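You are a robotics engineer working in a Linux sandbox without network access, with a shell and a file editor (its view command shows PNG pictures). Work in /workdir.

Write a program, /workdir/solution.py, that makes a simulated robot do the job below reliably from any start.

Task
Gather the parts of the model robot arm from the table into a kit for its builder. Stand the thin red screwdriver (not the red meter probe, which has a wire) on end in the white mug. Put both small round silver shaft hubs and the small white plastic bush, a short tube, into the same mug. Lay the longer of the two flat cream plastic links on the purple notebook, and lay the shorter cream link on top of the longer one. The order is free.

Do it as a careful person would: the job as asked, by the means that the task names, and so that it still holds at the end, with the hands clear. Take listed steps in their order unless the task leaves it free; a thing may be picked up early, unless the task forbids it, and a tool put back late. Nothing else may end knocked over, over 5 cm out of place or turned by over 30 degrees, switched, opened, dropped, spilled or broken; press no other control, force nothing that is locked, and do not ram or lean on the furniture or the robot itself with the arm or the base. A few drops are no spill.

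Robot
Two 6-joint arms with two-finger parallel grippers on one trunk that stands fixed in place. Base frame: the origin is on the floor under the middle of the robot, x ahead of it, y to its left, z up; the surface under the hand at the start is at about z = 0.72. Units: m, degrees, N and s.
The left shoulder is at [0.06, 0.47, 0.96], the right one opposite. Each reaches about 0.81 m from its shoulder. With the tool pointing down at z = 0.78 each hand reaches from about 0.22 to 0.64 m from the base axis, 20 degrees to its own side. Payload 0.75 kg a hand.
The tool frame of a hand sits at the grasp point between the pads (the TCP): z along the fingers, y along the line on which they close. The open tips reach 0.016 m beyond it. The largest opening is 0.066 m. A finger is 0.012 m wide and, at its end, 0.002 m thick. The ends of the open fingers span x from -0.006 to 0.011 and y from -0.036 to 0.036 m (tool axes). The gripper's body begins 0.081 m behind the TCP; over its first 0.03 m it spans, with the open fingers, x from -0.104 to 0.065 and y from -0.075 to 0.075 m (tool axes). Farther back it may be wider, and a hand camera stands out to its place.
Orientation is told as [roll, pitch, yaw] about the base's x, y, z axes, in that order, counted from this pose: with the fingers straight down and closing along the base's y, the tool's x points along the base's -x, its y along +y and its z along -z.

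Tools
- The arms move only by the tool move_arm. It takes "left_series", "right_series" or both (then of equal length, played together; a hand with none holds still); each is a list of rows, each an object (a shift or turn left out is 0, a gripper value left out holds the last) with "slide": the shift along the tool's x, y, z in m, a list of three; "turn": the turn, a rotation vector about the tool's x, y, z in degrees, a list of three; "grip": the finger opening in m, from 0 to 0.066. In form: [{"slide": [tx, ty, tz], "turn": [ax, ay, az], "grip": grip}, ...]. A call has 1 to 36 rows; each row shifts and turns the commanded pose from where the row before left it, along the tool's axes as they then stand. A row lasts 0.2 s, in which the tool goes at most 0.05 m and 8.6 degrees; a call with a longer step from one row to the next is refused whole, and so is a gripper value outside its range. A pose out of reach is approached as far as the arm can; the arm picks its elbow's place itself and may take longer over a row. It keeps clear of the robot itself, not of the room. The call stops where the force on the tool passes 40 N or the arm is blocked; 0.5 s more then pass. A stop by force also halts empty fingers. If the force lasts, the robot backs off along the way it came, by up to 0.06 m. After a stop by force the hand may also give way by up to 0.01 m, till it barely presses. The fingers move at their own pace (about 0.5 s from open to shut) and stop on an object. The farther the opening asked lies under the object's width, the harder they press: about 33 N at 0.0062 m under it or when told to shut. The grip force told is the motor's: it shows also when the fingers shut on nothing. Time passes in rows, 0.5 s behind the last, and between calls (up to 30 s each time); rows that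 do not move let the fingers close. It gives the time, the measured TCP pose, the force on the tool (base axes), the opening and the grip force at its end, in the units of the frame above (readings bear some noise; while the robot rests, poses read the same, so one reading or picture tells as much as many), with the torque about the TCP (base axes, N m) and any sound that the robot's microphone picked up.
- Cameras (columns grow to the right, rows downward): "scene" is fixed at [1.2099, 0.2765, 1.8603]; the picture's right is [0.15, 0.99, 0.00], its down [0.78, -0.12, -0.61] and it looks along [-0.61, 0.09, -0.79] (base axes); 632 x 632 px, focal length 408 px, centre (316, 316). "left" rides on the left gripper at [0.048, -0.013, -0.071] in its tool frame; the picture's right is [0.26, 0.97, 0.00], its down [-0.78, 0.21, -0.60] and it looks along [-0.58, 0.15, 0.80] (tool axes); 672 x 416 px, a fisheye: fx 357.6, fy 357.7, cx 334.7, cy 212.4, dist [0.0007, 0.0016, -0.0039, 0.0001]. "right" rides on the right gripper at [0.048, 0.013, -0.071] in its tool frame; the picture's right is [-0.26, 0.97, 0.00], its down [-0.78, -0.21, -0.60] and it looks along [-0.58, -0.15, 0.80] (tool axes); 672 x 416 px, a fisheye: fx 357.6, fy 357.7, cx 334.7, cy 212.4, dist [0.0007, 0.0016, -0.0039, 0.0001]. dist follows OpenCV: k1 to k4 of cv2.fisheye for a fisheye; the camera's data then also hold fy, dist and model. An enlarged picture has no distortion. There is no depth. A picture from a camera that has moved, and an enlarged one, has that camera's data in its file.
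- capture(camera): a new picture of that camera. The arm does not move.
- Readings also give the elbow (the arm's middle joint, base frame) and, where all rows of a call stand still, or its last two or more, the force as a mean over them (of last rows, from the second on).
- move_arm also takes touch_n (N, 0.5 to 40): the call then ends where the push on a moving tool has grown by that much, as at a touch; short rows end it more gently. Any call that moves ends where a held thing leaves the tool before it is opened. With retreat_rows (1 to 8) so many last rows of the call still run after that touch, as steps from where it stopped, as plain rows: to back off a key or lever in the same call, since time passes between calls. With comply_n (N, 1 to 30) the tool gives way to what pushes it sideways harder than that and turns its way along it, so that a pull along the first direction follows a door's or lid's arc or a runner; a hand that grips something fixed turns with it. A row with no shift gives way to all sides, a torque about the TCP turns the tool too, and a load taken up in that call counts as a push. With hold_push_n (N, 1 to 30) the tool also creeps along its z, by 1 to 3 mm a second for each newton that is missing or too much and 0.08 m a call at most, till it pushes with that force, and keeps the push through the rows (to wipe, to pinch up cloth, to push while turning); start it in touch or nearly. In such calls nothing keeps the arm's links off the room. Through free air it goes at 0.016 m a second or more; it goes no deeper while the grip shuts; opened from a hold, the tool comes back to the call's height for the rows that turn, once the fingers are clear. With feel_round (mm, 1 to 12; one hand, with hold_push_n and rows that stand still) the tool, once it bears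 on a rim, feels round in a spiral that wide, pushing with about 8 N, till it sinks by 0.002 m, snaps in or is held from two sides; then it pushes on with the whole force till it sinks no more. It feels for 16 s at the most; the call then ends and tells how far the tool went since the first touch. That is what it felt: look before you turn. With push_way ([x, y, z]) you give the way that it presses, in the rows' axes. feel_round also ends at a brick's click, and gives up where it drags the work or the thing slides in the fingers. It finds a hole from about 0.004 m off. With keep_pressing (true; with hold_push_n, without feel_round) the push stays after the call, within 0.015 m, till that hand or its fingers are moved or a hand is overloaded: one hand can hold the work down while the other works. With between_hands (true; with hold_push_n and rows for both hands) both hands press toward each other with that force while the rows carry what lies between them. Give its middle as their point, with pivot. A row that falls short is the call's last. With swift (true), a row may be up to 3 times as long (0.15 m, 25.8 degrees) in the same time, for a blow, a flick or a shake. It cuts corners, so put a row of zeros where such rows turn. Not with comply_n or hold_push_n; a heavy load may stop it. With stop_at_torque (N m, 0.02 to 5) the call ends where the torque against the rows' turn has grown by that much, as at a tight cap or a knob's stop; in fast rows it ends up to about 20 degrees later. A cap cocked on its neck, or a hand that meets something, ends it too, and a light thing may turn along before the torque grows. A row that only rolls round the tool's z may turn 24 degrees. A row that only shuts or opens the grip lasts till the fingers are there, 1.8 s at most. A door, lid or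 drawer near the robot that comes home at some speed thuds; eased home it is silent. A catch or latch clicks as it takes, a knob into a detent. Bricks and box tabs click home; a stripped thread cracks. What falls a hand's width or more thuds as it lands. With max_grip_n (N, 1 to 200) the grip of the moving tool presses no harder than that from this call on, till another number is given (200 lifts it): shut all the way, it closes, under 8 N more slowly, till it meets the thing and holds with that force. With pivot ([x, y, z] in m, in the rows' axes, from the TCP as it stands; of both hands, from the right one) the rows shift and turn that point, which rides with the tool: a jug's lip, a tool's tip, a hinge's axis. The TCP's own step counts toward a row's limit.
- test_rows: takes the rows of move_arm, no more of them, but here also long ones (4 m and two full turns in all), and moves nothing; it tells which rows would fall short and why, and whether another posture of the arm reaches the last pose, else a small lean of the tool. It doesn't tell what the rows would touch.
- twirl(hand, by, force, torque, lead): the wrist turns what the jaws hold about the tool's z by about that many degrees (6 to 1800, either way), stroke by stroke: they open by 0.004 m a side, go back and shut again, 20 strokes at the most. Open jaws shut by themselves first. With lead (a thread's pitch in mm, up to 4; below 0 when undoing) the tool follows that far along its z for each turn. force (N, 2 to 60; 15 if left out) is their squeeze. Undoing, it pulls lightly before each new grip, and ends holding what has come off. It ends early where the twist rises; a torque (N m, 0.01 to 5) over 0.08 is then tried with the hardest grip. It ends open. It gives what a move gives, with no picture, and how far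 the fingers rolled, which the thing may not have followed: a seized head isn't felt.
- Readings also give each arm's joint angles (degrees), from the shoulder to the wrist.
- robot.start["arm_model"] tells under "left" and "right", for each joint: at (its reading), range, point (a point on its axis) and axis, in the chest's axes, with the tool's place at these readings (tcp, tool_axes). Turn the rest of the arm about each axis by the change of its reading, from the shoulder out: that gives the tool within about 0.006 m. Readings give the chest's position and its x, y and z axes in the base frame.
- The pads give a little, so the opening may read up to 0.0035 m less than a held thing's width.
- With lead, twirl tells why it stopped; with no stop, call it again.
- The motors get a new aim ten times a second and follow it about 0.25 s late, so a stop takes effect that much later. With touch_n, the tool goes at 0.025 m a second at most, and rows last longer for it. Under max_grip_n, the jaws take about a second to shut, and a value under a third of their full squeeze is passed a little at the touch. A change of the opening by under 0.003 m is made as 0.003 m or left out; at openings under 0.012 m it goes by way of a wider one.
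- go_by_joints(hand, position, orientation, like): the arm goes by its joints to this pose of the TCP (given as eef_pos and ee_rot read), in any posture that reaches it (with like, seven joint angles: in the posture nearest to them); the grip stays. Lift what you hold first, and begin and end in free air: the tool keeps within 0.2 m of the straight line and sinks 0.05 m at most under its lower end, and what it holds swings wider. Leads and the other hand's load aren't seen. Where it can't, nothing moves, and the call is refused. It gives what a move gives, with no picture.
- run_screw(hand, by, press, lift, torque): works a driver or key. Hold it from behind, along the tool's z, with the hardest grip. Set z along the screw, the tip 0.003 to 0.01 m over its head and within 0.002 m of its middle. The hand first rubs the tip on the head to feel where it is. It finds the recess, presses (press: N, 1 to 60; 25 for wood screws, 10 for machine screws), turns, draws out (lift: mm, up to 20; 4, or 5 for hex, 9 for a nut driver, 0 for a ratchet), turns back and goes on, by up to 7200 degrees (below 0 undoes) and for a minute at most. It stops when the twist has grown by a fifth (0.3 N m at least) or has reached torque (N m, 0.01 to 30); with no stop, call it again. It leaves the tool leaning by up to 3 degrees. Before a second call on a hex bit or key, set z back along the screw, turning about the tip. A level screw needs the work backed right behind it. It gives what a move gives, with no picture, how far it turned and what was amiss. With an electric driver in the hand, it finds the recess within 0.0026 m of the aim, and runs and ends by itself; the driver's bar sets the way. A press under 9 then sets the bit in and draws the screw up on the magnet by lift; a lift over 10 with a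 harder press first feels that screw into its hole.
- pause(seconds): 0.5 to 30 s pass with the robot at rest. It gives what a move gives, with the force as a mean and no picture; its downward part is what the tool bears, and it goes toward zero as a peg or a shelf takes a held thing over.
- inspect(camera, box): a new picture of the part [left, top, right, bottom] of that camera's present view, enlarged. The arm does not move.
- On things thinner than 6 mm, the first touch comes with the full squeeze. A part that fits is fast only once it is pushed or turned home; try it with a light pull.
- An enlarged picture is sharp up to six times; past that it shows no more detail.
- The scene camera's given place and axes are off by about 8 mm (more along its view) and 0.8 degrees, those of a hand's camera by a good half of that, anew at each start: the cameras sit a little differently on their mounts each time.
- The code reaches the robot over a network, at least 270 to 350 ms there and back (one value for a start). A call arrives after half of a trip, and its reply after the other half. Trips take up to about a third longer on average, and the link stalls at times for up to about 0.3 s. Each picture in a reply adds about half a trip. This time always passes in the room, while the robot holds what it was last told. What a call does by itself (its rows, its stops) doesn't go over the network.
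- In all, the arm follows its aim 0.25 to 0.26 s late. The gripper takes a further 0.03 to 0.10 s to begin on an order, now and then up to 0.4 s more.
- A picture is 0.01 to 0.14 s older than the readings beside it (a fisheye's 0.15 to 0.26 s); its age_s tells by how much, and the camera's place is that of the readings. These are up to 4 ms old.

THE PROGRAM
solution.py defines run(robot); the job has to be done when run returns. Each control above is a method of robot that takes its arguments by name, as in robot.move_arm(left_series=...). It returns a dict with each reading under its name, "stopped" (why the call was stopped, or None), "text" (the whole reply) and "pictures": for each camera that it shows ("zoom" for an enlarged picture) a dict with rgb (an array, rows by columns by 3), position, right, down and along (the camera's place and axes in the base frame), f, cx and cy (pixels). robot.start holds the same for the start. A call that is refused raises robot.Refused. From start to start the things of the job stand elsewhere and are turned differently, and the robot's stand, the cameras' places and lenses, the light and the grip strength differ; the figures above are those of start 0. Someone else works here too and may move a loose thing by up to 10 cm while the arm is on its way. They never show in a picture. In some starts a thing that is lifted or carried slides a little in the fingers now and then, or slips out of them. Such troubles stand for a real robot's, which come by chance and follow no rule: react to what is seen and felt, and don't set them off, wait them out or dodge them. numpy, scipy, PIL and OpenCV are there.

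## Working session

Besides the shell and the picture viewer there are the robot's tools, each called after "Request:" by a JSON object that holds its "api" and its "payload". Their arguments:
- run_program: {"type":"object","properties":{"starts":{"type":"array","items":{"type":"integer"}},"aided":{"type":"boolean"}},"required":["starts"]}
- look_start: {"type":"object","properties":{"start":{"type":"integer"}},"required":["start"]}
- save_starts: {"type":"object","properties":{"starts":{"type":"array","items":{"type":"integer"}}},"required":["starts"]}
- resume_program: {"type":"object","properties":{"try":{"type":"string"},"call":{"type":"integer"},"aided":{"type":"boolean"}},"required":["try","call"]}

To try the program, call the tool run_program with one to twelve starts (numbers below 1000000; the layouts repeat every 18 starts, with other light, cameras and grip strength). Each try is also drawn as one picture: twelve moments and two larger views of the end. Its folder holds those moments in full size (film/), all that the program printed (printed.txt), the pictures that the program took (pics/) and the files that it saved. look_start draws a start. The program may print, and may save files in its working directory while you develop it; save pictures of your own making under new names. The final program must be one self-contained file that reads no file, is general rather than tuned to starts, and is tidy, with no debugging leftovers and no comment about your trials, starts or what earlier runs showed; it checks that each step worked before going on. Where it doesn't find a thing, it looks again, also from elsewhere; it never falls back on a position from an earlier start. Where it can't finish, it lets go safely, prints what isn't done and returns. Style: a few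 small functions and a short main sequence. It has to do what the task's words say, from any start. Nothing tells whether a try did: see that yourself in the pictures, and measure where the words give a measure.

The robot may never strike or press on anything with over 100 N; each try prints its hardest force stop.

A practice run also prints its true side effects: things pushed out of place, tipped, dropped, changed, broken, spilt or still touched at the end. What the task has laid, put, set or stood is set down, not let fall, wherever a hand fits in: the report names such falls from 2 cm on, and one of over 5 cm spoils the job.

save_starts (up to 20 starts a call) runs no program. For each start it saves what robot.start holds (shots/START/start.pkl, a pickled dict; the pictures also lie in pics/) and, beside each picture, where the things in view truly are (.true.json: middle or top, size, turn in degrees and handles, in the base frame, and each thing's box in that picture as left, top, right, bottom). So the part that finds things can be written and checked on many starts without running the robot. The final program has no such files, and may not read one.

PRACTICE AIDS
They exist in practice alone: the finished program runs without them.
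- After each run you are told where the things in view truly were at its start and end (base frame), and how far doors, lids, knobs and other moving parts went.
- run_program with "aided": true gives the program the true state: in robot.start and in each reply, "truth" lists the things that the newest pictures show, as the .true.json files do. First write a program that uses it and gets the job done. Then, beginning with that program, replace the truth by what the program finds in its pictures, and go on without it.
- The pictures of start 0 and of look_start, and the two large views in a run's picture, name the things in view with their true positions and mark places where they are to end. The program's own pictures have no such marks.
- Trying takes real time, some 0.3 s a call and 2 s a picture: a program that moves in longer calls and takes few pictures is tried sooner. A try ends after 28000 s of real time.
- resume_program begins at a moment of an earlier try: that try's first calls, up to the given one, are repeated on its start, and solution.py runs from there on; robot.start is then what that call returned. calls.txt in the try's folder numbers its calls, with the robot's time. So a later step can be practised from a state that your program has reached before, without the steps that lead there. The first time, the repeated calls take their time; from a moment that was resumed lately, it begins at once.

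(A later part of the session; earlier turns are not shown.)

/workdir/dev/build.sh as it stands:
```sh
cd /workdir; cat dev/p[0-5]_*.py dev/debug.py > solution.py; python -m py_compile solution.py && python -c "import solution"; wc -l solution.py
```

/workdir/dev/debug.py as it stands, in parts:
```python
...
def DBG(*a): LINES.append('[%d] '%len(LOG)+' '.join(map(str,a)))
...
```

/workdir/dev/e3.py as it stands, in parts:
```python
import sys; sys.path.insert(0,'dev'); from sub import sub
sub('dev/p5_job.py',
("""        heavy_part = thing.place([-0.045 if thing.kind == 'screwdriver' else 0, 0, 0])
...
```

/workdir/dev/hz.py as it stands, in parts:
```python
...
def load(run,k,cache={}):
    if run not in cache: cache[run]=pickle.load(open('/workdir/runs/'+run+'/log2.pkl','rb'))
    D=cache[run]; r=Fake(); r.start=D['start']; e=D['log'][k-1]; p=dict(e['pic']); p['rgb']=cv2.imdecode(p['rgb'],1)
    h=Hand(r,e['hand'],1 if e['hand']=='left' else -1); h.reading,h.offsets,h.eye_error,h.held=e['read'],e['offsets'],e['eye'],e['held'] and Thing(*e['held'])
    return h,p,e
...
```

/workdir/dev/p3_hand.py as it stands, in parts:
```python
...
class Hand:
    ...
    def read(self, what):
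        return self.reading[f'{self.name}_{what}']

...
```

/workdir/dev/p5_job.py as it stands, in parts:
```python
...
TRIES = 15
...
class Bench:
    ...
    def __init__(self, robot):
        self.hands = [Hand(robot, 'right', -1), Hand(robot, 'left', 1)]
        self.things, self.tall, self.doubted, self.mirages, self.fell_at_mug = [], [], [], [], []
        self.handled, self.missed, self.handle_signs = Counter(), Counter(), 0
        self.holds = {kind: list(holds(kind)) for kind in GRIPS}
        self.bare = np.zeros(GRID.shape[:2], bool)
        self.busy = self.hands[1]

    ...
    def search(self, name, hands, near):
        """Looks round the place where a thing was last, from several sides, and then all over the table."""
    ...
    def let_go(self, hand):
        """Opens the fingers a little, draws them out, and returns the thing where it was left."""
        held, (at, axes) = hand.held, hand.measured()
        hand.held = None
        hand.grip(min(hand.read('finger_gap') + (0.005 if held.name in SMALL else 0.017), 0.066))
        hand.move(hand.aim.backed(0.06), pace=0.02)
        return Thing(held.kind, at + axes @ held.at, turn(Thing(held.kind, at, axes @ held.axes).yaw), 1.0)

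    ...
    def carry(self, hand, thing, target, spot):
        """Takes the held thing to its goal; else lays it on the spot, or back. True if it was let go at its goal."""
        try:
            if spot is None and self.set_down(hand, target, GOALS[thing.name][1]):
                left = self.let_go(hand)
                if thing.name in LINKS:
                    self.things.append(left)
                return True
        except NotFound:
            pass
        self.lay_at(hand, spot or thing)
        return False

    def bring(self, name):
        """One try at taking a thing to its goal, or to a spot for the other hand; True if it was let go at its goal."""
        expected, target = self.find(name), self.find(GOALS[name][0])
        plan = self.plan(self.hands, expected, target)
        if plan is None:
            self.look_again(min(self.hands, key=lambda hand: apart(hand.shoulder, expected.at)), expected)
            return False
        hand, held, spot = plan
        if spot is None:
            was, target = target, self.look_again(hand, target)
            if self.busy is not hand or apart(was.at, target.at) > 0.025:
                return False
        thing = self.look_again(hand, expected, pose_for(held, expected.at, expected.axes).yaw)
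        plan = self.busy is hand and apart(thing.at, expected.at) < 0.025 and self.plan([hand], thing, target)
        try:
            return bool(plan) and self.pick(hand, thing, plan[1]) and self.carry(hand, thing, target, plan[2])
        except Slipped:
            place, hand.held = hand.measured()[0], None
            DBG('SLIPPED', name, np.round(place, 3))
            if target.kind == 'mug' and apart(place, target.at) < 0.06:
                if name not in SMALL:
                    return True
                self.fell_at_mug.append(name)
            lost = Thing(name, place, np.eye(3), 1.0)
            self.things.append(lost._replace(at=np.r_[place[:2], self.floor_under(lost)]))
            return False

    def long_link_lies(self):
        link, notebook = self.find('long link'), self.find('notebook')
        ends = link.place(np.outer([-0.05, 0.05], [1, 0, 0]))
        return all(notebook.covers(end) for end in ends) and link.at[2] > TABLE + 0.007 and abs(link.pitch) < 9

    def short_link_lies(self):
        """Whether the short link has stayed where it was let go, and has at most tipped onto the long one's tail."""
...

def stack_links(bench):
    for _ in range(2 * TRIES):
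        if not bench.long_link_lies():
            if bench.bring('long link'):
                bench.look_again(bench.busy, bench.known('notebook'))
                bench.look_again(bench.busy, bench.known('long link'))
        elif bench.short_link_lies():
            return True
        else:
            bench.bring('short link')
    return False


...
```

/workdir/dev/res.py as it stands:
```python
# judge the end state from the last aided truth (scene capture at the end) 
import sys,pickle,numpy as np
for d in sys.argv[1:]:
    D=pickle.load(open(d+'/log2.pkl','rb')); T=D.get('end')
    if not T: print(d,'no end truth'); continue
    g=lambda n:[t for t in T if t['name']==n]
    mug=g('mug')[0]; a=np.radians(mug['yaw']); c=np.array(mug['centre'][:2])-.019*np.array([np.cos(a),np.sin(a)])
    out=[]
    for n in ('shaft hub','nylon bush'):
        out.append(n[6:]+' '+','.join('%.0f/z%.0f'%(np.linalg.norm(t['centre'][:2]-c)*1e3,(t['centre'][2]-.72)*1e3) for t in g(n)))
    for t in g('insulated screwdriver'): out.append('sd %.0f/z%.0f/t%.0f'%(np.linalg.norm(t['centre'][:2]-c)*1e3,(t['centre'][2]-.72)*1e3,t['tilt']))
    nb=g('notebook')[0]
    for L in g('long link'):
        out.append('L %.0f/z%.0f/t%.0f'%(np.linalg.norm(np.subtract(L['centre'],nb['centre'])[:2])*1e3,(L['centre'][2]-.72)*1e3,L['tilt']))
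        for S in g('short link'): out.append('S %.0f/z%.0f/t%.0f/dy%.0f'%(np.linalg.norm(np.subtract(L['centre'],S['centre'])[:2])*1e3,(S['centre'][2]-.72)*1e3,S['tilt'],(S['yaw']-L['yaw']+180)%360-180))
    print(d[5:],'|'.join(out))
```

```bash
cd /workdir; python dev/res.py runs/024_*; for d in runs/024_*; do echo "== $d searches $(grep -c '] search' $d/dbg.txt): $(grep -E 'FORCED|DOUBT|MISSED|DRAG|held thing left|force on|Error|plan hub, |plan bush, |plan .*flipped' $d/dbg.txt | sed -E 's/(plan [a-z ,]+).*/\1/; s/(DRAG [a-z ,]+).*/\1/; s/STOP.*held thing left.*/NATSLIP/; s/MISSED (-?0\....)[0-9e-]* /MISSED \1 /' | tr '\n' ';' | cut -c1-520)"; done
```

```text
024_start100 hub 20/z17,2/z13|bush 16/z23|sd 27/z79/t83|L 10/z21/t0|S 54/z38/t0/dy164
024_start101 hub 26/z17,1/z13|bush 17/z23|sd 27/z78/t78|L 5/z24/t1|S 41/z42/t1/dy0
024_start102 hub 25/z13,0/z13|bush 17/z23|sd 7/z67/t125|L 6/z21/t177|S 31/z40/t3/dy-1
024_start103 hub 23/z17,4/z13|bush 18/z18|sd 26/z79/t92|L 21/z21/t0|S 40/z38/t0/dy0
024_start104 hub 8/z13,23/z13|bush 21/z23|sd 28/z79/t84|L 4/z23/t1|S 37/z40/t1/dy-15
024_start105 hub 17/z14,2/z13|bush 21/z17|sd 27/z77/t76|L 2/z24/t1|S 37/z40/t1/dy0
024_start96 hub 21/z17,0/z13|bush 21/z17|sd 27/z85/t77|L 5/z21/t0|S 33/z38/t0/dy0
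024_start97 hub 26/z15,3/z13|bush 22/z20|sd 8/z67/t56|L 21/z24/t1|S 40/z40/t1/dy-15
024_start98 hub 22/z13,4/z13|bush 21/z17|sd 27/z85/t76|L 4/z24/t2|S 38/z40/t2/dy-15
024_start99 hub 12/z13,23/z13|bush 19/z17|sd 21/z76/t82|L 5/z24/t1|S 39/z40/t1/dy0
== runs/024_start100 searches 81: [21] FORCED hub;[112] FORCED long link;[117] FORCED long link;[121] FORCED short link;[128] FORCED short link;[131] DOUBT short link;[133] DRAG short link ;[136] MISSED 0.011 0.0597;[139] MISSED 0.005 0.0597;[141] DRAG short link ;
== runs/024_start101 searches 4: [15] FORCED hub;[30] FORCED bush;[38] DRAG bush ;[40] DRAG bush ;[48] FORCED long link;[58] FORCED short link;[61] FORCED short link;
== runs/024_start102 searches 162: [15] FORCED hub;[26] FORCED hub;[112] FORCED bush;[198] FORCED long link;[204] FORCED long link;
== runs/024_start103 searches 158: [26] FORCED bush;[190] FORCED long link;[193] FORCED long link;[197] FORCED short link;[200] FORCED screwdriver;
== runs/024_start104 searches 5: [15] FORCED hub;[30] FORCED bush;
== runs/024_start105 searches 89: [20] FORCED hub;[25] plan hub, on edge ;[27] plan hub, on edge ;[28] DOUBT hub, on edge;[28] plan hub, on edge ;[30] plan hub, on edge ;[36] FORCED bush;[122] DOUBT long link;[128] FORCED long link;[131] FORCED long link;[140] FORCED short link;
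== runs/024_start96 searches 143: [22] FORCED hub;[33] FORCED bush;[194] FORCED short link;
== runs/024_start97 searches 0: [25] FORCED bush;[33] FORCED long link;[38] FORCED long link;[50] FORCED screwdriver;
== runs/024_start98 searches 114: [15] FORCED hub;[25] FORCED hub;[31] FORCED hub;[156] FORCED long link;[161] FORCED long link;
== runs/024_start99 searches 0: [30] FORCED long link;[35] DOUBT long link;[37] plan long link, flipped ;[40] FORCED long link;[43] FORCED long link;[59] FORCED short link;[61] DRAG short link ;[64] FORCED short link;[68] DRAG short link ;
```

```bash
cd /workdir; cat > dev/e4.py <<'E'
import sys; sys.path.insert(0,'dev'); from sub import sub
sub('dev/p5_job.py',
("        self.handled, self.missed, self.handle_signs = Counter(), Counter(), 0\n","        self.handled, self.missed, self.slipped, self.handle_signs = Counter(), Counter(), set(), 0\n"),
("""                left = self.let_go(hand)
""","""                left = self.let_go(hand)
                self.slipped.discard(thing.name)
"""),
("""            DBG('SLIPPED', name, np.round(place, 3))
""","""            DBG('SLIPPED', name, np.round(place, 3))
            self.slipped.add(name)
"""),
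('''def stack_links(bench):
    for _ in range(2 * TRIES):
        if not bench.long_link_lies():
''','''def stack_links(bench):
    """A link that has slipped into its place is laid again by hand, unless that keeps failing."""
    for attempt in range(2 * TRIES):
        if attempt == TRIES:
            bench.slipped.clear()
        if 'long link' in bench.slipped or not bench.long_link_lies():
'''),
("        elif bench.short_link_lies():","        elif 'short link' not in bench.slipped and bench.short_link_lies():"))
E
python dev/e4.py; sh dev/build.sh; mkdir -p dev/old6; cp dev/p[0-5]_*.py dev/old6/; rm -rf runs/00[1-9]_* runs/010_*; du -sh runs
```

```text
1195 solution.py
4.8G	runs
```

Request:
{"api": "run_program", "payload": {"starts": [114,115,116,117,118,119,120,121,122,123,124,125], "aided": true}}

```text
start 114: the program ran to its end; ended at 456 s after 213 calls; force stops 0; side effects: none; picture: runs/025_start114/film.png
truly, at the start (base frame, m): insulated screwdriver middle [0.373, 0.299, 0.726], turned -30.0 degrees; mug middle [0.451, -0.413, 0.767], turned -128.0 degrees; motor stand middle [0.797, 0.854, 0.799], turned -98.0 degrees; shaft hub middle [0.295, -0.113, 0.726], turned 56.0 degrees; shaft hub middle [0.335, -0.168, 0.726], turned -50.0 degrees; nylon bush middle [0.342, -0.357, 0.73], turned -103.0 degrees; long link middle [0.32, 0.143, 0.728], turned 89.0 degrees; notebook middle [0.452, -0.136, 0.726], turned -173.0 degrees; short link middle [0.458, 0.119, 0.728], turned 7.0 degrees; spray button middle [0.74, -0.23, 0.844], slid to -0.0 (shut 0.0, open 0.006); wiring sheet middle [0.6, -0.38, 0.72], its own corners [[0.533, -0.27, 0.72], [0.519, -0.48, 0.721], [0.666, -0.49, 0.721], [0.681, -0.281,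 0.72]], 100% lying open; circuit board middle [0.57, 0.11, 0.726], turned -85.0 degrees
truly, at the end (base frame, m): insulated screwdriver middle [0.442, -0.376, 0.799], turned -110.0 degrees; mug middle [0.451, -0.411, 0.767], turned -122.0 degrees; motor stand middle [0.797, 0.854, 0.799], turned -98.0 degrees; shaft hub middle [0.471, -0.397, 0.733], turned 96.0 degrees; shaft hub middle [0.453, -0.391, 0.737], turned 39.0 degrees; nylon bush middle [0.46, -0.373, 0.74], turned -117.0 degrees; long link middle [0.446, -0.136, 0.741], turned 96.0 degrees; notebook middle [0.45, -0.136, 0.726], turned -173.0 degrees; short link middle [0.446, -0.173, 0.758], turned 97.0 degrees; wiring sheet middle [0.6, -0.38, 0.72], its own corners [[0.533, -0.27, 0.72], [0.519, -0.48, 0.721], [0.666, -0.49, 0.721], [0.681, -0.281, 0.72]], 100% lying open; test probe middle [0.554, 0.64, 0.726], turned -90.0 degrees
truly, parts that move: spray button slides from 0 (shut) to 6 (open) mm: -0 at the start, -0 to -0 on the way, -0 at the end; space bar slides from 0 (shut) to 2 (open) mm: -0 at the start, -0 to -0 on the way, -0 at the end; enter key slides from 0 (shut) to 2 (open) mm: -0 at the start, -0 to -0 on the way, -0 at the end; sprung minus contact slides from 0 (shut) to 4 (open) mm: -0 at the start, -0 to -0 on the way, -0 at the end
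The kit is complete.

start 115: the program ran to its end; ended at 498 s after 217 calls; force stops 0; side effects: none; picture: runs/025_start115/film.png
truly, at the start (base frame, m): insulated screwdriver middle [0.375, 0.438, 0.726], turned -6.0 degrees; mug middle [0.399, -0.211, 0.767], turned -177.0 degrees; motor stand middle [0.847, 0.954, 0.799], turned -98.0 degrees; shaft hub middle [0.399, 0.038, 0.726], turned -134.0 degrees; shaft hub middle [0.413, -0.055, 0.726], turned 177.0 degrees; nylon bush middle [0.406, -0.103, 0.73], turned 81.0 degrees; long link middle [0.399, 0.254, 0.728], turned 124.0 degrees; notebook middle [0.557, -0.035, 0.729], turned 108.0 degrees; short link middle [0.508, 0.112, 0.728], turned 4.0 degrees
truly, at the end (base frame, m): insulated screwdriver middle [0.443, -0.21, 0.798], turned 117.0 degrees; mug middle [0.399, -0.211, 0.767], turned -177.0 degrees; motor stand middle [0.847, 0.954, 0.799], turned -98.0 degrees; shaft hub middle [0.42, -0.22, 0.733], turned -45.0 degrees; shaft hub middle [0.414, -0.196, 0.733], turned 139.0 degrees; nylon bush middle [0.396, -0.21, 0.741], turned 92.0 degrees; long link middle [0.555, -0.032, 0.744], turned -57.0 degrees; notebook middle [0.556, -0.034, 0.729], turned 109.0 degrees; short link middle [0.534, -0.002, 0.76], turned -72.0 degrees
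truly, parts that move: spray button slides from 0 (shut) to 6 (open) mm: -0 at the start, -0 to -0 on the way, -0 at the end
The kit is complete.

start 116: the program ran to its end; ended at 398 s after 192 calls; force stops 0; side effects: none; picture: runs/025_start116/film.png
truly, at the start (base frame, m): insulated screwdriver middle [0.424, 0.338, 0.726], turned 131.0 degrees; mug middle [0.369, -0.415, 0.767], turned -43.0 degrees; motor stand middle [0.747, 0.854, 0.799], turned -98.0 degrees; shaft hub middle [0.318, -0.041, 0.726], turned -29.0 degrees; shaft hub middle [0.293, -0.09, 0.726], turned 179.0 degrees; nylon bush middle [0.333, -0.237, 0.73], turned 135.0 degrees; long link middle [0.386, 0.106, 0.728], turned -12.0 degrees; notebook middle [0.463, -0.113, 0.729], turned -175.0 degrees; short link middle [0.415, 0.223, 0.728], turned 172.0 degrees; spray button middle [0.69, -0.23, 0.844], slid to -0.0 (shut 0.0, open 0.006); iron cord middle [0.631, -0.11, 0.726]; circuit board middle [0.52, 0.11, 0.726], turned -85.0 degrees; wiring sheet middle [0.55, -0.38, 0.72], its own corners [[0.483, -0.27, 0.72], [0.469, -0.48, 0.721], [0.616, -0.49, 0.721], [0.631, -0.281, 0.72]], 100% lying open; alcohol sprayer middle [0.69, -0.23, 0.776], turned -90.0 degrees
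truly, at the end (base frame, m): insulated screwdriver middle [0.35, -0.411, 0.787], turned 8.0 degrees; mug middle [0.369, -0.415, 0.767], turned -43.0 degrees; motor stand middle [0.747, 0.854, 0.799], turned -98.0 degrees; shaft hub middle [0.354, -0.411, 0.745], turned -53.0 degrees; shaft hub middle [0.355, -0.411, 0.733], turned 157.0 degrees; nylon bush middle [0.341, -0.386, 0.74], turned 139.0 degrees; long link middle [0.456, -0.113, 0.744], turned -55.0 degrees; notebook middle [0.462, -0.112, 0.729], turned -175.0 degrees; short link middle [0.432, -0.084, 0.76], turned -70.0 degrees; wiring sheet middle [0.55, -0.38, 0.72], its own corners [[0.483, -0.27, 0.72], [0.469, -0.48, 0.721], [0.616, -0.49, 0.721], [0.631, -0.281, 0.72]], 100% lying open; test probe middle [0.504, 0.64, 0.726], turned -90.0 degrees; red meter lead middle [0.59, 0.485, 0.726]
truly, parts that move: spray button slides from 0 (shut) to 6 (open) mm: -0 at the start, -0 to -0 on the way, -0 at the end; space bar slides from 0 (shut) to 2 (open) mm: -0 at the start, -0 to -0 on the way, -0 at the end; enter key slides from 0 (shut) to 2 (open) mm: -0 at the start, -0 to -0 on the way, -0 at the end; solder wire slides from 0 (shut) to 45 (open) mm: 0 at the start, 0 to 0 on the way, 0 at the end
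The kit is complete.

start 117: the program ran to its end; ended at 581 s after 258 calls; force stops 0; side effects: none; picture: runs/025_start117/film.png
truly, at the start (base frame, m): insulated screwdriver middle [0.319, 0.355, 0.726], turned 111.0 degrees; mug middle [0.349, -0.382, 0.767], turned 46.0 degrees; motor stand middle [0.797, 0.904, 0.799], turned -98.0 degrees; shaft hub middle [0.302, -0.03, 0.726], turned -120.0 degrees; shaft hub middle [0.356, -0.016, 0.726], turned -75.0 degrees; nylon bush middle [0.472, -0.173, 0.73], turned -154.0 degrees; long link middle [0.34, 0.205, 0.728], turned -167.0 degrees; notebook middle [0.495, -0.062, 0.729], turned 87.0 degrees; short link middle [0.358, 0.091, 0.728], turned 153.0 degrees; circuit board middle [0.57, 0.16, 0.726], turned -85.0 degrees; cross screwdriver middle [0.68, 0.12, 0.735], turned -86.0 degrees
truly, at the end (base frame, m): insulated screwdriver middle [0.338, -0.42, 0.798], turned 32.0 degrees; mug middle [0.349, -0.382, 0.767], turned 46.0 degrees; motor stand middle [0.797, 0.904, 0.799], turned -98.0 degrees; shaft hub middle [0.337, -0.394, 0.733], turned -91.0 degrees; shaft hub middle [0.326, -0.414, 0.737], turned -30.0 degrees; nylon bush middle [0.34, -0.375, 0.737], turned 167.0 degrees; long link middle [0.495, -0.059, 0.744], turned -34.0 degrees; notebook middle [0.495, -0.062, 0.729], turned 87.0 degrees; short link middle [0.465, -0.041, 0.76], turned -17.0 degrees; wiring sheet middle [0.6, -0.33, 0.72], its own corners [[0.534, -0.22, 0.72], [0.519, -0.43, 0.721], [0.666, -0.44, 0.721], [0.681, -0.23, 0.72]], 100% lying open
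truly, parts that move: spray button slides from 0 (shut) to 6 (open) mm: -0 at the start, -0 to -0 on the way, -0 at the end; space bar slides from 0 (shut) to 2 (open) mm: -0 at the start, -0 to -0 on the way, -0 at the end; enter key slides from 0 (shut) to 2 (open) mm: -0 at the start, -0 to -0 on the way, -0 at the end
The kit is complete.

start 118: the program ran to its end; ended at 465 s after 215 calls; force stops 0; side effects: none; picture: runs/025_start118/film.png
truly, at the start (base frame, m): insulated screwdriver middle [0.522, 0.42, 0.726], turned -149.0 degrees; mug middle [0.456, -0.298, 0.767], turned 3.0 degrees; motor stand middle [0.847, 0.954, 0.799], turned -98.0 degrees; shaft hub middle [0.365, -0.093, 0.726], turned -105.0 degrees; shaft hub middle [0.405, -0.067, 0.726], turned -152.0 degrees; nylon bush middle [0.374, -0.175, 0.73], turned -24.0 degrees; long link middle [0.372, 0.277, 0.728], turned -150.0 degrees; notebook middle [0.534, 0.003, 0.726], turned -7.0 degrees; short link middle [0.506, 0.232, 0.728], turned 104.0 degrees
truly, at the end (base frame, m): insulated screwdriver middle [0.45, -0.275, 0.805], turned -175.0 degrees; mug middle [0.456, -0.298, 0.767], turned 4.0 degrees; motor stand middle [0.847, 0.954, 0.799], turned -98.0 degrees; shaft hub middle [0.433, -0.296, 0.733], turned -103.0 degrees; shaft hub middle [0.421, -0.282, 0.737], turned -130.0 degrees; nylon bush middle [0.449, -0.306, 0.742], turned -28.0 degrees; long link middle [0.538, 0.0, 0.741], turned -67.0 degrees; notebook middle [0.533, 0.004, 0.726], turned -6.0 degrees; short link middle [0.523, 0.034, 0.758], turned -67.0 degrees
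truly, parts that move: spray button slides from 0 (shut) to 6 (open) mm: -0 at the start, -0 to -0 on the way, -0 at the end; enter key slides from 0 (shut) to 2 (open) mm: -0 at the start, -0 to -0 on the way, -0 at the end; space bar slides from 0 (shut) to 2 (open) mm: -0 at the start, -0 to -0 on the way, -0 at the end
The kit is complete.

start 119: the program ran to its end; ended at 487 s after 214 calls; force stops 0; side effects: none; picture: runs/025_start119/film.png
truly, at the start (base frame, m): insulated screwdriver middle [0.461, 0.295, 0.726], turned -29.0 degrees; mug middle [0.341, -0.405, 0.767], turned 142.0 degrees; motor stand middle [0.797, 0.854, 0.799], turned -98.0 degrees; shaft hub middle [0.327, -0.105, 0.726], turned 5.0 degrees; shaft hub middle [0.332, -0.215, 0.726], turned -139.0 degrees; nylon bush middle [0.438, -0.233, 0.73], turned 24.0 degrees; long link middle [0.335, 0.081, 0.728], turned 9.0 degrees; notebook middle [0.499, -0.11, 0.729], turned -90.0 degrees; short link middle [0.375, 0.17, 0.728], turned 158.0 degrees; circuit board middle [0.57, 0.11, 0.726], turned -85.0 degrees
truly, at the end (base frame, m): insulated screwdriver middle [0.357, -0.406, 0.788], turned -97.0 degrees; mug middle [0.341, -0.405, 0.767], turned 142.0 degrees; motor stand middle [0.797, 0.854, 0.799], turned -98.0 degrees; shaft hub middle [0.37, -0.416, 0.738], turned 14.0 degrees; shaft hub middle [0.355, -0.416, 0.733], turned -140.0 degrees; nylon bush middle [0.342, -0.432, 0.742], turned 43.0 degrees; long link middle [0.493, -0.114, 0.744], turned 0.0 degrees; notebook middle [0.498, -0.111, 0.729], turned -90.0 degrees; short link middle [0.454, -0.122, 0.76], turned 0.0 degrees; wiring sheet middle [0.6, -0.38, 0.72], its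 own corners [[0.534, -0.27, 0.72], [0.519, -0.48, 0.721], [0.666, -0.49, 0.721], [0.681, -0.28, 0.72]], 100% lying open; test probe middle [0.554, 0.64, 0.726], turned -90.0 degrees
truly, parts that move: spray button slides from 0 (shut) to 6 (open) mm: -0 at the start, -0 to -0 on the way, -0 at the end; space bar slides from 0 (shut) to 2 (open) mm: -0 at the start, -0 to -0 on the way, -0 at the end; enter key slides from 0 (shut) to 2 (open) mm: -0 at the start, -0 to -0 on the way, -0 at the end
The kit is complete.

start 120: the program ran to its end; ended at 473 s after 218 calls; force stops 0; side effects: none; picture: runs/025_start120/film.png
truly, at the start (base frame, m): insulated screwdriver middle [0.387, 0.293, 0.726], turned 158.0 degrees; mug middle [0.394, -0.337, 0.767], turned 159.0 degrees; motor stand middle [0.747, 0.904, 0.799], turned -98.0 degrees; shaft hub middle [0.261, 0.013, 0.726], turned -95.0 degrees; shaft hub middle [0.301, -0.026, 0.726], turned 87.0 degrees; nylon bush middle [0.324, -0.172, 0.73], turned -170.0 degrees; long link middle [0.314, 0.165, 0.728], turned 3.0 degrees; notebook middle [0.449, -0.06, 0.729], turned -90.0 degrees; short link middle [0.421, 0.083, 0.728], turned 4.0 degrees; circuit board middle [0.52, 0.16, 0.726], turned -85.0 degrees
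truly, at the end (base frame, m): insulated screwdriver middle [0.426, -0.345, 0.797], turned -150.0 degrees; mug middle [0.394, -0.337, 0.767], turned 159.0 degrees; motor stand middle [0.747, 0.904, 0.799], turned -98.0 degrees; shaft hub middle [0.421, -0.351, 0.733], turned -90.0 degrees; shaft hub middle [0.409, -0.343, 0.738], turned 82.0 degrees; nylon bush middle [0.401, -0.326, 0.737], turned -150.0 degrees; long link middle [0.451, -0.067, 0.744], turned 149.0 degrees; notebook middle [0.448, -0.059, 0.729], turned -90.0 degrees; short link middle [0.483, -0.089, 0.762], turned 149.0 degrees; wiring sheet middle [0.55, -0.33, 0.72], its own corners [[0.483, -0.22, 0.72], [0.469, -0.43, 0.721], [0.616, -0.44, 0.721], [0.631, -0.231, 0.72]], 100% lying open; red meter lead middle [0.59, 0.535, 0.726]; test probe middle [0.504, 0.69, 0.726], turned -90.0 degrees
truly, parts that move: spray button slides from 0 (shut) to 6 (open) mm: -0 at the start, -0 to -0 on the way, -0 at the end; space bar slides from 0 (shut) to 2 (open) mm: -0 at the start, -0 to -0 on the way, -0 at the end; enter key slides from 0 (shut) to 2 (open) mm: -0 at the start, -0 to -0 on the way, -0 at the end; sprung minus contact slides from 0 (shut) to 4 (open) mm: -0 at the start, -0 to -0 on the way, -0 at the end
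The kit is complete.

start 121: the program ran to its end; ended at 409 s after 193 calls; force stops 0; side effects: none; picture: runs/025_start121/film.png
truly, at the start (base frame, m): insulated screwdriver middle [0.421, 0.388, 0.726], turned 22.0 degrees; mug middle [0.32, -0.325, 0.767], turned 122.0 degrees; motor stand middle [0.747, 0.954, 0.799], turned -98.0 degrees; shaft hub middle [0.252, 0.014, 0.726], turned -18.0 degrees; shaft hub middle [0.252, -0.127, 0.726], turned -94.0 degrees; nylon bush middle [0.328, -0.206, 0.73], turned 53.0 degrees; long link middle [0.295, 0.181, 0.728], turned -167.0 degrees; notebook middle [0.445, -0.006, 0.726], turned -9.0 degrees; short link middle [0.419, 0.202, 0.728], turned -104.0 degrees; circuit board middle [0.52, 0.21, 0.726], turned -85.0 degrees; wiring sheet middle [0.55, -0.28, 0.72], its own corners [[0.484, -0.17, 0.72], [0.469, -0.38, 0.721], [0.616, -0.39, 0.721], [0.631, -0.18, 0.72]], 100% lying open; spray button middle [0.69, -0.13, 0.844], slid to -0.0 (shut 0.0, open 0.006); cross screwdriver middle [0.63, 0.17, 0.735], turned -86.0 degrees; iron cord middle [0.632, -0.009, 0.726]; alcohol sprayer middle [0.69, -0.13, 0.776], turned -90.0 degrees
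truly, at the end (base frame, m): insulated screwdriver middle [0.329, -0.367, 0.798], turned -38.0 degrees; mug middle [0.32, -0.325, 0.767], turned 120.0 degrees; motor stand middle [0.747, 0.954, 0.799], turned -98.0 degrees; shaft hub middle [0.329, -0.338, 0.733], turned -48.0 degrees; shaft hub middle [0.33, -0.348, 0.745], turned -173.0 degrees; nylon bush middle [0.328, -0.318, 0.74], turned -78.0 degrees; long link middle [0.447, -0.01, 0.741], turned -85.0 degrees; notebook middle [0.445, -0.006, 0.726], turned -9.0 degrees; short link middle [0.445, 0.024, 0.758], turned -85.0 degrees; wiring sheet middle [0.55, -0.28, 0.72], its own corners [[0.484, -0.17, 0.72], [0.469, -0.38, 0.721], [0.616, -0.39, 0.721], [0.631, -0.18, 0.72]], 100% lying open; circuit board middle [0.52, 0.21, 0.726], turned -85.0 degrees; red meter lead middle [0.59, 0.585, 0.726]
truly, parts that move: spray button slides from 0 (shut) to 6 (open) mm: -0 at the start, -0 to -0 on the way, -0 at the end; enter key slides from 0 (shut) to 2 (open) mm: -0 at the start, -0 to -0 on the way, -0 at the end; space bar slides from 0 (shut) to 2 (open) mm: -0 at the start, -0 to -0 on the way, -0 at the end; heat dial turns from 0 (shut) to 270 (open) degrees: 0 at the start, 0 to 0 on the way, 0 at the end
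The kit is complete.

start 122: the program ran to its end; ended at 465 s after 209 calls; force stops 0; side effects: none; picture: runs/025_start122/film.png
truly, at the start (base frame, m): insulated screwdriver middle [0.483, 0.428, 0.726], turned -40.0 degrees; mug middle [0.381, -0.209, 0.767], turned -82.0 degrees; motor stand middle [0.847, 0.954, 0.799], turned -98.0 degrees; shaft hub middle [0.415, 0.031, 0.726], turned -83.0 degrees; shaft hub middle [0.382, -0.089, 0.726], turned -24.0 degrees; nylon bush middle [0.4, -0.02, 0.73], turned 139.0 degrees; long link middle [0.412, 0.242, 0.728], turned 72.0 degrees; notebook middle [0.553, -0.051, 0.729], turned 173.0 degrees; short link middle [0.481, 0.111, 0.728], turned 7.0 degrees; circuit board middle [0.62, 0.21, 0.726], turned -85.0 degrees
truly, at the end (base frame, m): insulated screwdriver middle [0.402, -0.203, 0.798], turned 44.0 degrees; mug middle [0.381, -0.209, 0.767], turned -82.0 degrees; motor stand middle [0.847, 0.954, 0.799], turned -98.0 degrees; shaft hub middle [0.393, -0.212, 0.735], turned 147.0 degrees; shaft hub middle [0.379, -0.191, 0.733], turned 5.0 degrees; nylon bush middle [0.397, -0.184, 0.738], turned 114.0 degrees; long link middle [0.551, -0.048, 0.743], turned -38.0 degrees; notebook middle [0.552, -0.05, 0.728], turned 173.0 degrees; short link middle [0.522, -0.024, 0.76], turned -38.0 degrees
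truly, parts that move: spray button slides from 0 (shut) to 6 (open) mm: -0 at the start, -0 to -0 on the way, -0 at the end; enter key slides from 0 (shut) to 2 (open) mm: -0 at the start, -0 to -0 on the way, -0 at the end; space bar slides from 0 (shut) to 2 (open) mm: -0 at the start, -0 to -0 on the way, -0 at the end
The kit is complete.

start 123: the program ran to its end; ended at 508 s after 236 calls; force stops 0; side effects: none; picture: runs/025_start123/film.png
truly, at the start (base frame, m): insulated screwdriver middle [0.339, 0.253, 0.726], turned 170.0 degrees; mug middle [0.44, -0.292, 0.767], turned -76.0 degrees; motor stand middle [0.847, 0.954, 0.799], turned -98.0 degrees; shaft hub middle [0.341, -0.077, 0.726], turned 9.0 degrees; shaft hub middle [0.41, -0.045, 0.726], turned 18.0 degrees; nylon bush middle [0.336, -0.164, 0.73], turned 147.0 degrees; long link middle [0.41, 0.169, 0.728], turned -90.0 degrees; notebook middle [0.543, -0.063, 0.729], turned -90.0 degrees; short link middle [0.443, 0.289, 0.728], turned 5.0 degrees; circuit board middle [0.62, 0.21, 0.726], turned -85.0 degrees; wiring sheet middle [0.65, -0.28, 0.72], its own corners [[0.584, -0.17, 0.72], [0.569, -0.38, 0.721], [0.716, -0.39, 0.721], [0.731, -0.18, 0.72]], 100% lying open
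truly, at the end (base frame, m): insulated screwdriver middle [0.431, -0.301, 0.798], turned -26.0 degrees; mug middle [0.439, -0.291, 0.767], turned -73.0 degrees; motor stand middle [0.847, 0.954, 0.799], turned -98.0 degrees; shaft hub middle [0.437, -0.279, 0.733], turned -48.0 degrees; shaft hub middle [0.413, -0.265, 0.733], turned 159.0 degrees; nylon bush middle [0.447, -0.259, 0.738], turned 137.0 degrees; long link middle [0.541, -0.069, 0.744], turned 15.0 degrees; notebook middle [0.542, -0.064, 0.729], turned -90.0 degrees; short link middle [0.503, -0.089, 0.76], turned -45.0 degrees
truly, parts that move: spray button slides from 0 (shut) to 6 (open) mm: -0 at the start, -0 to -0 on the way, -0 at the end; enter key slides from 0 (shut) to 2 (open) mm: -0 at the start, -0 to -0 on the way, -0 at the end
The kit is complete.

start 124: the program ran to its end; ended at 436 s after 205 calls; force stops 0; side effects: none; picture: runs/025_start124/film.png
truly, at the start (base frame, m): insulated screwdriver middle [0.36, 0.368, 0.726], turned 57.0 degrees; mug middle [0.416, -0.38, 0.767], turned 110.0 degrees; motor stand middle [0.797, 0.904, 0.799], turned -98.0 degrees; shaft hub middle [0.357, -0.119, 0.726], turned -148.0 degrees; shaft hub middle [0.41, -0.207, 0.726], turned 146.0 degrees; nylon bush middle [0.328, -0.058, 0.73], turned 47.0 degrees; long link middle [0.34, 0.23, 0.728], turned -15.0 degrees; notebook middle [0.496, 0.009, 0.729], turned -82.0 degrees; short link middle [0.505, 0.287, 0.728], turned 4.0 degrees; circuit board middle [0.57, 0.16, 0.726], turned -85.0 degrees
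truly, at the end (base frame, m): insulated screwdriver middle [0.43, -0.401, 0.787], turned -31.0 degrees; mug middle [0.416, -0.38, 0.767], turned 111.0 degrees; motor stand middle [0.797, 0.904, 0.799], turned -98.0 degrees; shaft hub middle [0.441, -0.414, 0.736], turned -102.0 degrees; shaft hub middle [0.414, -0.374, 0.733], turned 130.0 degrees; nylon bush middle [0.429, -0.395, 0.738], turned 50.0 degrees; long link middle [0.497, 0.007, 0.743], turned 158.0 degrees; notebook middle [0.495, 0.01, 0.728], turned -82.0 degrees; short link middle [0.544, -0.017, 0.761], turned -67.0 degrees; wiring sheet middle [0.6, -0.33, 0.72], its own corners [[0.534, -0.22, 0.72], [0.519, -0.43, 0.721], [0.666, -0.44, 0.721], [0.681, -0.23, 0.72]], 100% lying open
truly, parts that move: spray button slides from 0 (shut) to 6 (open) mm: -0 at the start, -0 to -0 on the way, -0 at the end; space bar slides from 0 (shut) to 2 (open) mm: -0 at the start, -0 to -0 on the way, -0 at the end; enter key slides from 0 (shut) to 2 (open) mm: -0 at the start, -0 to -0 on the way, -0 at the end; solder wire slides from 0 (shut) to 45 (open) mm: 0 at the start, 0 to 0 on the way, 0 at the end; kitchen scale tare button slides from 0 (shut) to 2 (open) mm: -0 at the start, -0 to -0 on the way, -0 at the end
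The kit is complete.

start 125: the program ran to its end; ended at 463 s after 213 calls; force stops 0; side effects: none; picture: runs/025_start125/film.png
truly, at the start (base frame, m): insulated screwdriver middle [0.343, 0.307, 0.726], turned -96.0 degrees; mug middle [0.455, -0.288, 0.767], turned 60.0 degrees; motor stand middle [0.797, 0.904, 0.799], turned -98.0 degrees; shaft hub middle [0.417, 0.075, 0.726], turned -84.0 degrees; shaft hub middle [0.391, -0.166, 0.726], turned -93.0 degrees; nylon bush middle [0.293, -0.208, 0.73], turned 60.0 degrees; long link middle [0.336, 0.128, 0.728], turned 74.0 degrees; notebook middle [0.494, -0.091, 0.729], turned 3.0 degrees; short link middle [0.463, 0.222, 0.728], turned 85.0 degrees; circuit board middle [0.57, 0.16, 0.726], turned -85.0 degrees; wiring sheet middle [0.6, -0.33, 0.72], its own corners [[0.533, -0.22, 0.72], [0.519, -0.43, 0.721], [0.666, -0.44, 0.721], [0.681, -0.231, 0.72]], 100% lying open; spray button middle [0.74, -0.18, 0.844], slid to -0.0 (shut 0.0, open 0.006)
truly, at the end (base frame, m): insulated screwdriver middle [0.446, -0.33, 0.799], turned -33.0 degrees; mug middle [0.455, -0.288, 0.767], turned 60.0 degrees; motor stand middle [0.797, 0.904, 0.799], turned -98.0 degrees; shaft hub middle [0.432, -0.32, 0.737], turned -14.0 degrees; shaft hub middle [0.447, -0.305, 0.733], turned -61.0 degrees; nylon bush middle [0.458, -0.284, 0.74], turned -109.0 degrees; long link middle [0.501, -0.091, 0.744], turned 107.0 degrees; notebook middle [0.494, -0.091, 0.729], turned 3.0 degrees; short link middle [0.513, -0.131, 0.761], turned 106.0 degrees; wiring sheet middle [0.6, -0.33, 0.72], its own corners [[0.533, -0.22, 0.72], [0.519, -0.43, 0.721], [0.666, -0.44, 0.721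], [0.681, -0.231, 0.72]], 100% lying open
truly, parts that move: spray button slides from 0 (shut) to 6 (open) mm: -0 at the start, -0 to -0 on the way, -0 at the end; space bar slides from 0 (shut) to 2 (open) mm: -0 at the start, -0 to -0 on the way, -0 at the end; enter key slides from 0 (shut) to 2 (open) mm: -0 at the start, -0 to -0 on the way, -0 at the end; sprung minus contact slides from 0 (shut) to 4 (open) mm: -0 at the start, -0 to -0 on the way, -0 at the end
The kit is complete.
```

```bash
cd /workdir; python dev/res.py runs/025_*; cat > dev/an2.sh <<'E'
for d in "$@"; do echo "== ${d#runs/} searches $(grep -c '] search' $d/dbg.txt): $(grep -E 'FORCED|DOUBT|MISSED|DRAG|STOP|SLIPPED|Error|plan hub, |plan bush, |plan .*flipped' $d/dbg.txt | sed -E 's/(plan [a-z ,]+).*/\1/; s/(DRAG [a-z ,]+).*/\1/; s/STOP.*held thing left.*/NAT/; s/STOP.*force on.*/FORCESTOP/; s/(STOP [a-z]+ None).*/\1/; s/(SLIPPED [a-z ]+).*/\1/; s/MISSED (-?0\....)[0-9e-]* /MISSED \1 /' | tr '\n' ';' | cut -c1-400) | sd places $(grep -c 'place screwdriver' $d/dbg.txt)"; done
E
sh dev/an2.sh runs/025_*
```

```text
025_start114 hub 10/z13,9/z17|bush 22/z20|sd 27/z79/t81|L 4/z21/t0|S 37/z38/t0/dy1
025_start115 hub 10/z13,15/z13|bush 22/z21|sd 25/z78/t80|L 2/z24/t1|S 37/z40/t1/dy-15
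025_start116 hub 9/z25,9/z13|bush 21/z20|sd 10/z67/t60|L 6/z24/t2|S 38/z40/t2/dy-15
025_start117 hub 2/z13,21/z17|bush 21/z17|sd 24/z78/t77|L 3/z24/t1|S 35/z40/t1/dy17
025_start118 hub 5/z13,24/z17|bush 14/z22|sd 28/z85/t79|L 6/z21/t0|S 37/z38/t0/dy0
025_start119 hub 14/z18,1/z13|bush 21/z22|sd 11/z68/t100|L 6/z24/t1|S 40/z40/t1/dy0
025_start120 hub 12/z13,3/z18|bush 21/z17|sd 14/z77/t124|L 9/z24/t1|S 39/z42/t1/dy0
025_start121 hub 3/z13,7/z25|bush 24/z20|sd 26/z78/t81|L 4/z21/t0|S 34/z38/t0/dy0
025_start122 hub 26/z15,1/z13|bush 20/z18|sd 27/z78/t79|L 2/z23/t1|S 38/z40/t1/dy0
025_start123 hub 7/z13,22/z13|bush 19/z18|sd 28/z78/t80|L 5/z24/t1|S 43/z40/t1/dy-60
025_start124 hub 24/z16,25/z13|bush 7/z18|sd 8/z67/t88|L 4/z23/t1|S 53/z41/t1/dy135
025_start125 hub 21/z17,2/z13|bush 24/z20|sd 26/z79/t84|L 7/z24/t2|S 42/z41/t2/dy-1
== 025_start114 searches 0:  | sd places 2
== 025_start115 searches 4:  | sd places 3
== 025_start116 searches 0:  | sd places 2
== 025_start117 searches 0: [47] MISSED 0.002 0.0; | sd places 3
== 025_start118 searches 1:  | sd places 4
== 025_start119 searches 0:  | sd places 2
== 025_start120 searches 0: [50] NAT;[50] SLIPPED screwdriver ; | sd places 2
== 025_start121 searches 0:  | sd places 2
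== 025_start122 searches 1:  | sd places 3
== 025_start123 searches 1: [30] NAT;[30] SLIPPED long link ; | sd places 2
== 025_start124 searches 0:  | sd places 3
== 025_start125 searches 0:  | sd places 2
```

```bash
cd /workdir; cat > dev/sd.py <<'E'
import sys,pickle,re,numpy as np
for d in sys.argv[1:]:
    D=pickle.load(open(d+'/log2.pkl','rb')); L=open(d+'/dbg.txt').read().splitlines()
    g=lambda T,n:[t for t in T or [] if t['name']==n]
    mug=g(D['end'],'mug')[0]; a=np.radians(mug['yaw']); c=np.array(mug['centre'][:2])-.019*np.array([np.cos(a),np.sin(a)])
    def pol(t,ref=None):
        v=np.array(t['centre'][:2])-c
        return v
    P=[l for l in L if 'place screwdriver' in l and abs(int(re.search(r'pitch (-?\d+)',l)[1]))>0]
    l=P[-1]; k=int(re.match(r'\[(\d+)',l)[1]); yaw,pitch=map(int,re.search(r'yaw (-?\d+) pitch (-?\d+)',l).groups())
    before=g(D['log'][k]['truth'],'insulated screwdriver'); end=g(D['end'],'insulated screwdriver')
    if not before or not end: print(d,'?'); continue
    u=np.array([np.cos(np.radians(yaw)),np.sin(np.radians(yaw))]); R=np.array([u,[-u[1],u[0]]]).T
    f=lambda t:'(%3.0f,%3.0f,z%2.0f)'%(*(pol(t)@R*1e3),(t['centre'][2]-.72)*1e3)
    print(d[5:].replace('_start','.'),'p%d'%pitch,l.split('miss')[1][:19].ljust(19),'held',f(before[0]),'foot %.0f'%((before[0]['foot_top_z'][0]-.72)*1e3),'end',f(end[0]),'*' if end[0]['centre'][2]<.79 else ' ',' '.join(f(t) for n in('shaft hub','nylon bush') for t in g(D['log'][k]['truth'],n)))
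E
python dev/sd.py runs/025_* runs/015_* runs/024_*
```

```text
025.114 p-43  [-0.1  1.1  2.1] 0 held ( 24, -1,z79) foot 6 end ( 27,  0,z79)   ( -9, -6,z13) (  8,  2,z17) ( 16,-15,z20)
025.115 p-41  [ 0.9 -0.2  0.9] 0 held ( 25, -3,z79) foot 6 end ( 25,  0,z78)   (  2,-10,z13) ( -4, 14,z13) (-22,  0,z21)
025.116 p-44  [ 0.2  0.4 -1.7] 0 held (  4,  5,z87) foot 16 end (  9, -5,z67) * (  9, -1,z25) (  9, -0,z13) (-16,-14,z20)
025.117 p-53  [ 1.6 -0.4  4. ] 0 held ( 24,  1,z79) foot 6 end ( 24,  2,z78)   ( -2,  1,z13) ( 19,-10,z17) (-21,  4,z17)
025.118 p-43  [0.3 3.4 6.8] 0.01 held ( 28,  1,z85) foot 13 end ( 28,  1,z85)   (  1,  5,z13) (  7, 23,z17) (  0,-14,z22)
025.119 p-43  [0.5 4.1 8.7] 0.01 held ( 30, -3,z92) foot 19 end (  4,-10,z68) * (-11, -7,z18) (  1, -0,z13) ( 20,  4,z24)
025.120 p-43  [ 2.7  4.3 43.6] 0 held (-28, 12,z240) foot 206 end (  1, 14,z77)   (  0,  2,z13) ( -1,  1,z25) ( -2,  0,z41)
025.121 p-43  [ 1.  -0.2  1.8] 0 held ( 23, -1,z79) foot 6 end ( 26, -1,z78)   ( -3, -1,z13) (  7,  0,z25) (-23, -1,z20)
025.122 p-44  [-0.8 -0.2  0. ] 0 held ( 23, -0,z85) foot 12 end ( 27,  1,z78)   ( 24,-12,z15) (  1, -0,z13) ( 14, 15,z18)
025.123 p-43  [-0.8 -0.3  1.5] 0 held ( 26, -2,z79) foot 6 end ( 28, -2,z78)   (  6,  4,z13) ( -8,-20,z13) (-14, 14,z18)
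025.124 p-42  [ 6.6 -4.6 12. ] 0 held ( 23,  3,z92) foot 23 end (  7,  3,z67) * ( 24,  1,z16) (-23, 11,z13) ( -4,  6,z18)
025.125 p-43  [-0.3 -0.5  1.2] 0 held ( 26,  0,z79) foot 6 end ( 26,  0,z79)   ( 16,-14,z17) (  1,  2,z13) (-20, 13,z20)
015.66 p-43  [0.6 0.6 0.8] 0.01 held ( 24,  0,z79) foot 6 end ( 25, -1,z78)   (  0,  1,z25) ( -1,  0,z13) ( -2,  0,z41)
015.67 p-43  [0.9 0.9 1.3] 0.01 held ( 23, -0,z79) foot 6 end ( 26,  1,z79)   (  8, -2,z25) ( -3,  3,z13) (-23,  2,z24)
015.68 p-43  [0.5 1.5 4.4] 0.01 held ( 26, -1,z78) foot 6 end ( 25, -2,z78)   ( 26, -1,z16) ( -2, -0,z13) (-17,  6,z24)
015.69 p-44  [-0.6 -1.1 -1.4] 0 held ( 14,  1,z86) foot 13 end (  9, -2,z67) * ( 20, 19,z16) (  5, -4,z13) ( 19, -8,z24)
015.70 p-42  [ 0.7 -1.6  1.3] 0 held ( 26, -0,z78) foot 6 end ( 26,  1,z79)   (  9, 24,z17) ( -1,  1,z13) (-13, 12,z23)
015.71 p-43  [1.2 0.6 1.7] 0.01 held ( 24,  4,z79) foot 6 end ( 24,  3,z78)   ( 25, -3,z16) ( -2,  1,z13) (-19, 14,z20)
015.72 p-42  [ 1.4 -0.1  2.6] 0 held ( 25,  2,z79) foot 6 end ( 26,  2,z78)   (-23, 10,z15) (  1, -2,z13) (-15,-14,z18)
015.73 p-43  [-0.2  0.8  0.6] 0 held ( 25, -4,z79) foot 6 end ( 25, -4,z78)   ( -2, -1,z13) (  5, 23,z15) (-18, 10,z18)
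015.74 p-43  [1.  1.1 1.4] 0.01 held ( 26,  0,z79) foot 6 end ( 27,  0,z78)   ( -2,  0,z13) ( 23,  7,z17) ( 19,-14,z20)
015.75 p-42  [ 1.1 -0.1  2.7] 0 held ( 24,  0,z79) foot 6 end ( 27, -0,z78)   (-24, -8,z16) (  1,  0,z13) (  7,-23,z20)
015.76 p-43  [0.6 0.1 1.9] 0.01 held ( 28,  4,z79) foot 6 end ( 28,  4,z79)   ( -9,  5,z13) ( -1,-19,z15) ( 10,  5,z20)
015.77 p-48  [0.8 0.6 2.6] 0.01 held ( 25, -0,z79) foot 7 end ( 28,  0,z79)   (-16, 17,z15) (  2, -4,z13) (  5, 15,z21)
024.100 p-43  [ 1.1 -0.5  2.4] 0 held ( 26,  5,z79) foot 6 end ( 27,  5,z79)   (  9, 18,z17) ( -1,  1,z13) ( -5,-15,z23)
024.101 p-43  [1.3 2.5 3. ] 0.01 held ( 27, -3,z79) foot 6 end ( 27, -3,z78)   (-24,-10,z17) (  1,  1,z13) (-12, 12,z23)
024.102 p-54  [0.9 0.5 4. ] 0.01 held ( 14,  0,z91) foot 18 end (  1,  7,z67) * (-18,-17,z13) (  0,  0,z13) ( -2, 16,z23)
024.103 p-44  [ 0.3 -0.2  2. ] 0 held ( 24,  2,z79) foot 6 end ( 26,  2,z79)   ( 15, 17,z17) ( -1,  4,z13) (-11,-14,z18)
024.104 p-43  [0.4 0.2 1.8] 0.01 held ( 27, -1,z79) foot 6 end ( 28, -2,z79)   (  8, -0,z13) (-22,  6,z13) (-15,-15,z23)
024.105 p-43  [0.1 1.1 1.8] 0.01 held ( 23,  2,z79) foot 6 end ( 26, -3,z77)   (-17,  1,z14) ( -1, -1,z13) ( 17,-11,z17)
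024.96 p-42  [1.2 3.4 7.7] 0.01 held ( 26, -2,z85) foot 13 end ( 27, -2,z85)   ( -5,-21,z17) ( -0, -0,z13) ( 19, 10,z17)
024.97 p14  [-0.7  2.4 -0.9] 0 held (301, 36,z 6) foot -3 end ( -7, -3,z67) * (  0, 26,z15) (  0,  3,z13) ( -9,-20,z20)
024.98 p-44  [ 3. -2.  7.] 0.01 held ( 25,  3,z86) foot 13 end ( 27,  3,z85)   (-22, -3,z13) (  3,  2,z13) ( 18,-12,z17)
024.99 p-43  [ 0.6 -0.4  2.1] 0 held ( 21, -0,z78) foot 5 end ( 21, -0,z76)   (-12,  3,z13) ( 16,-16,z13) ( 17,  9,z17)
```

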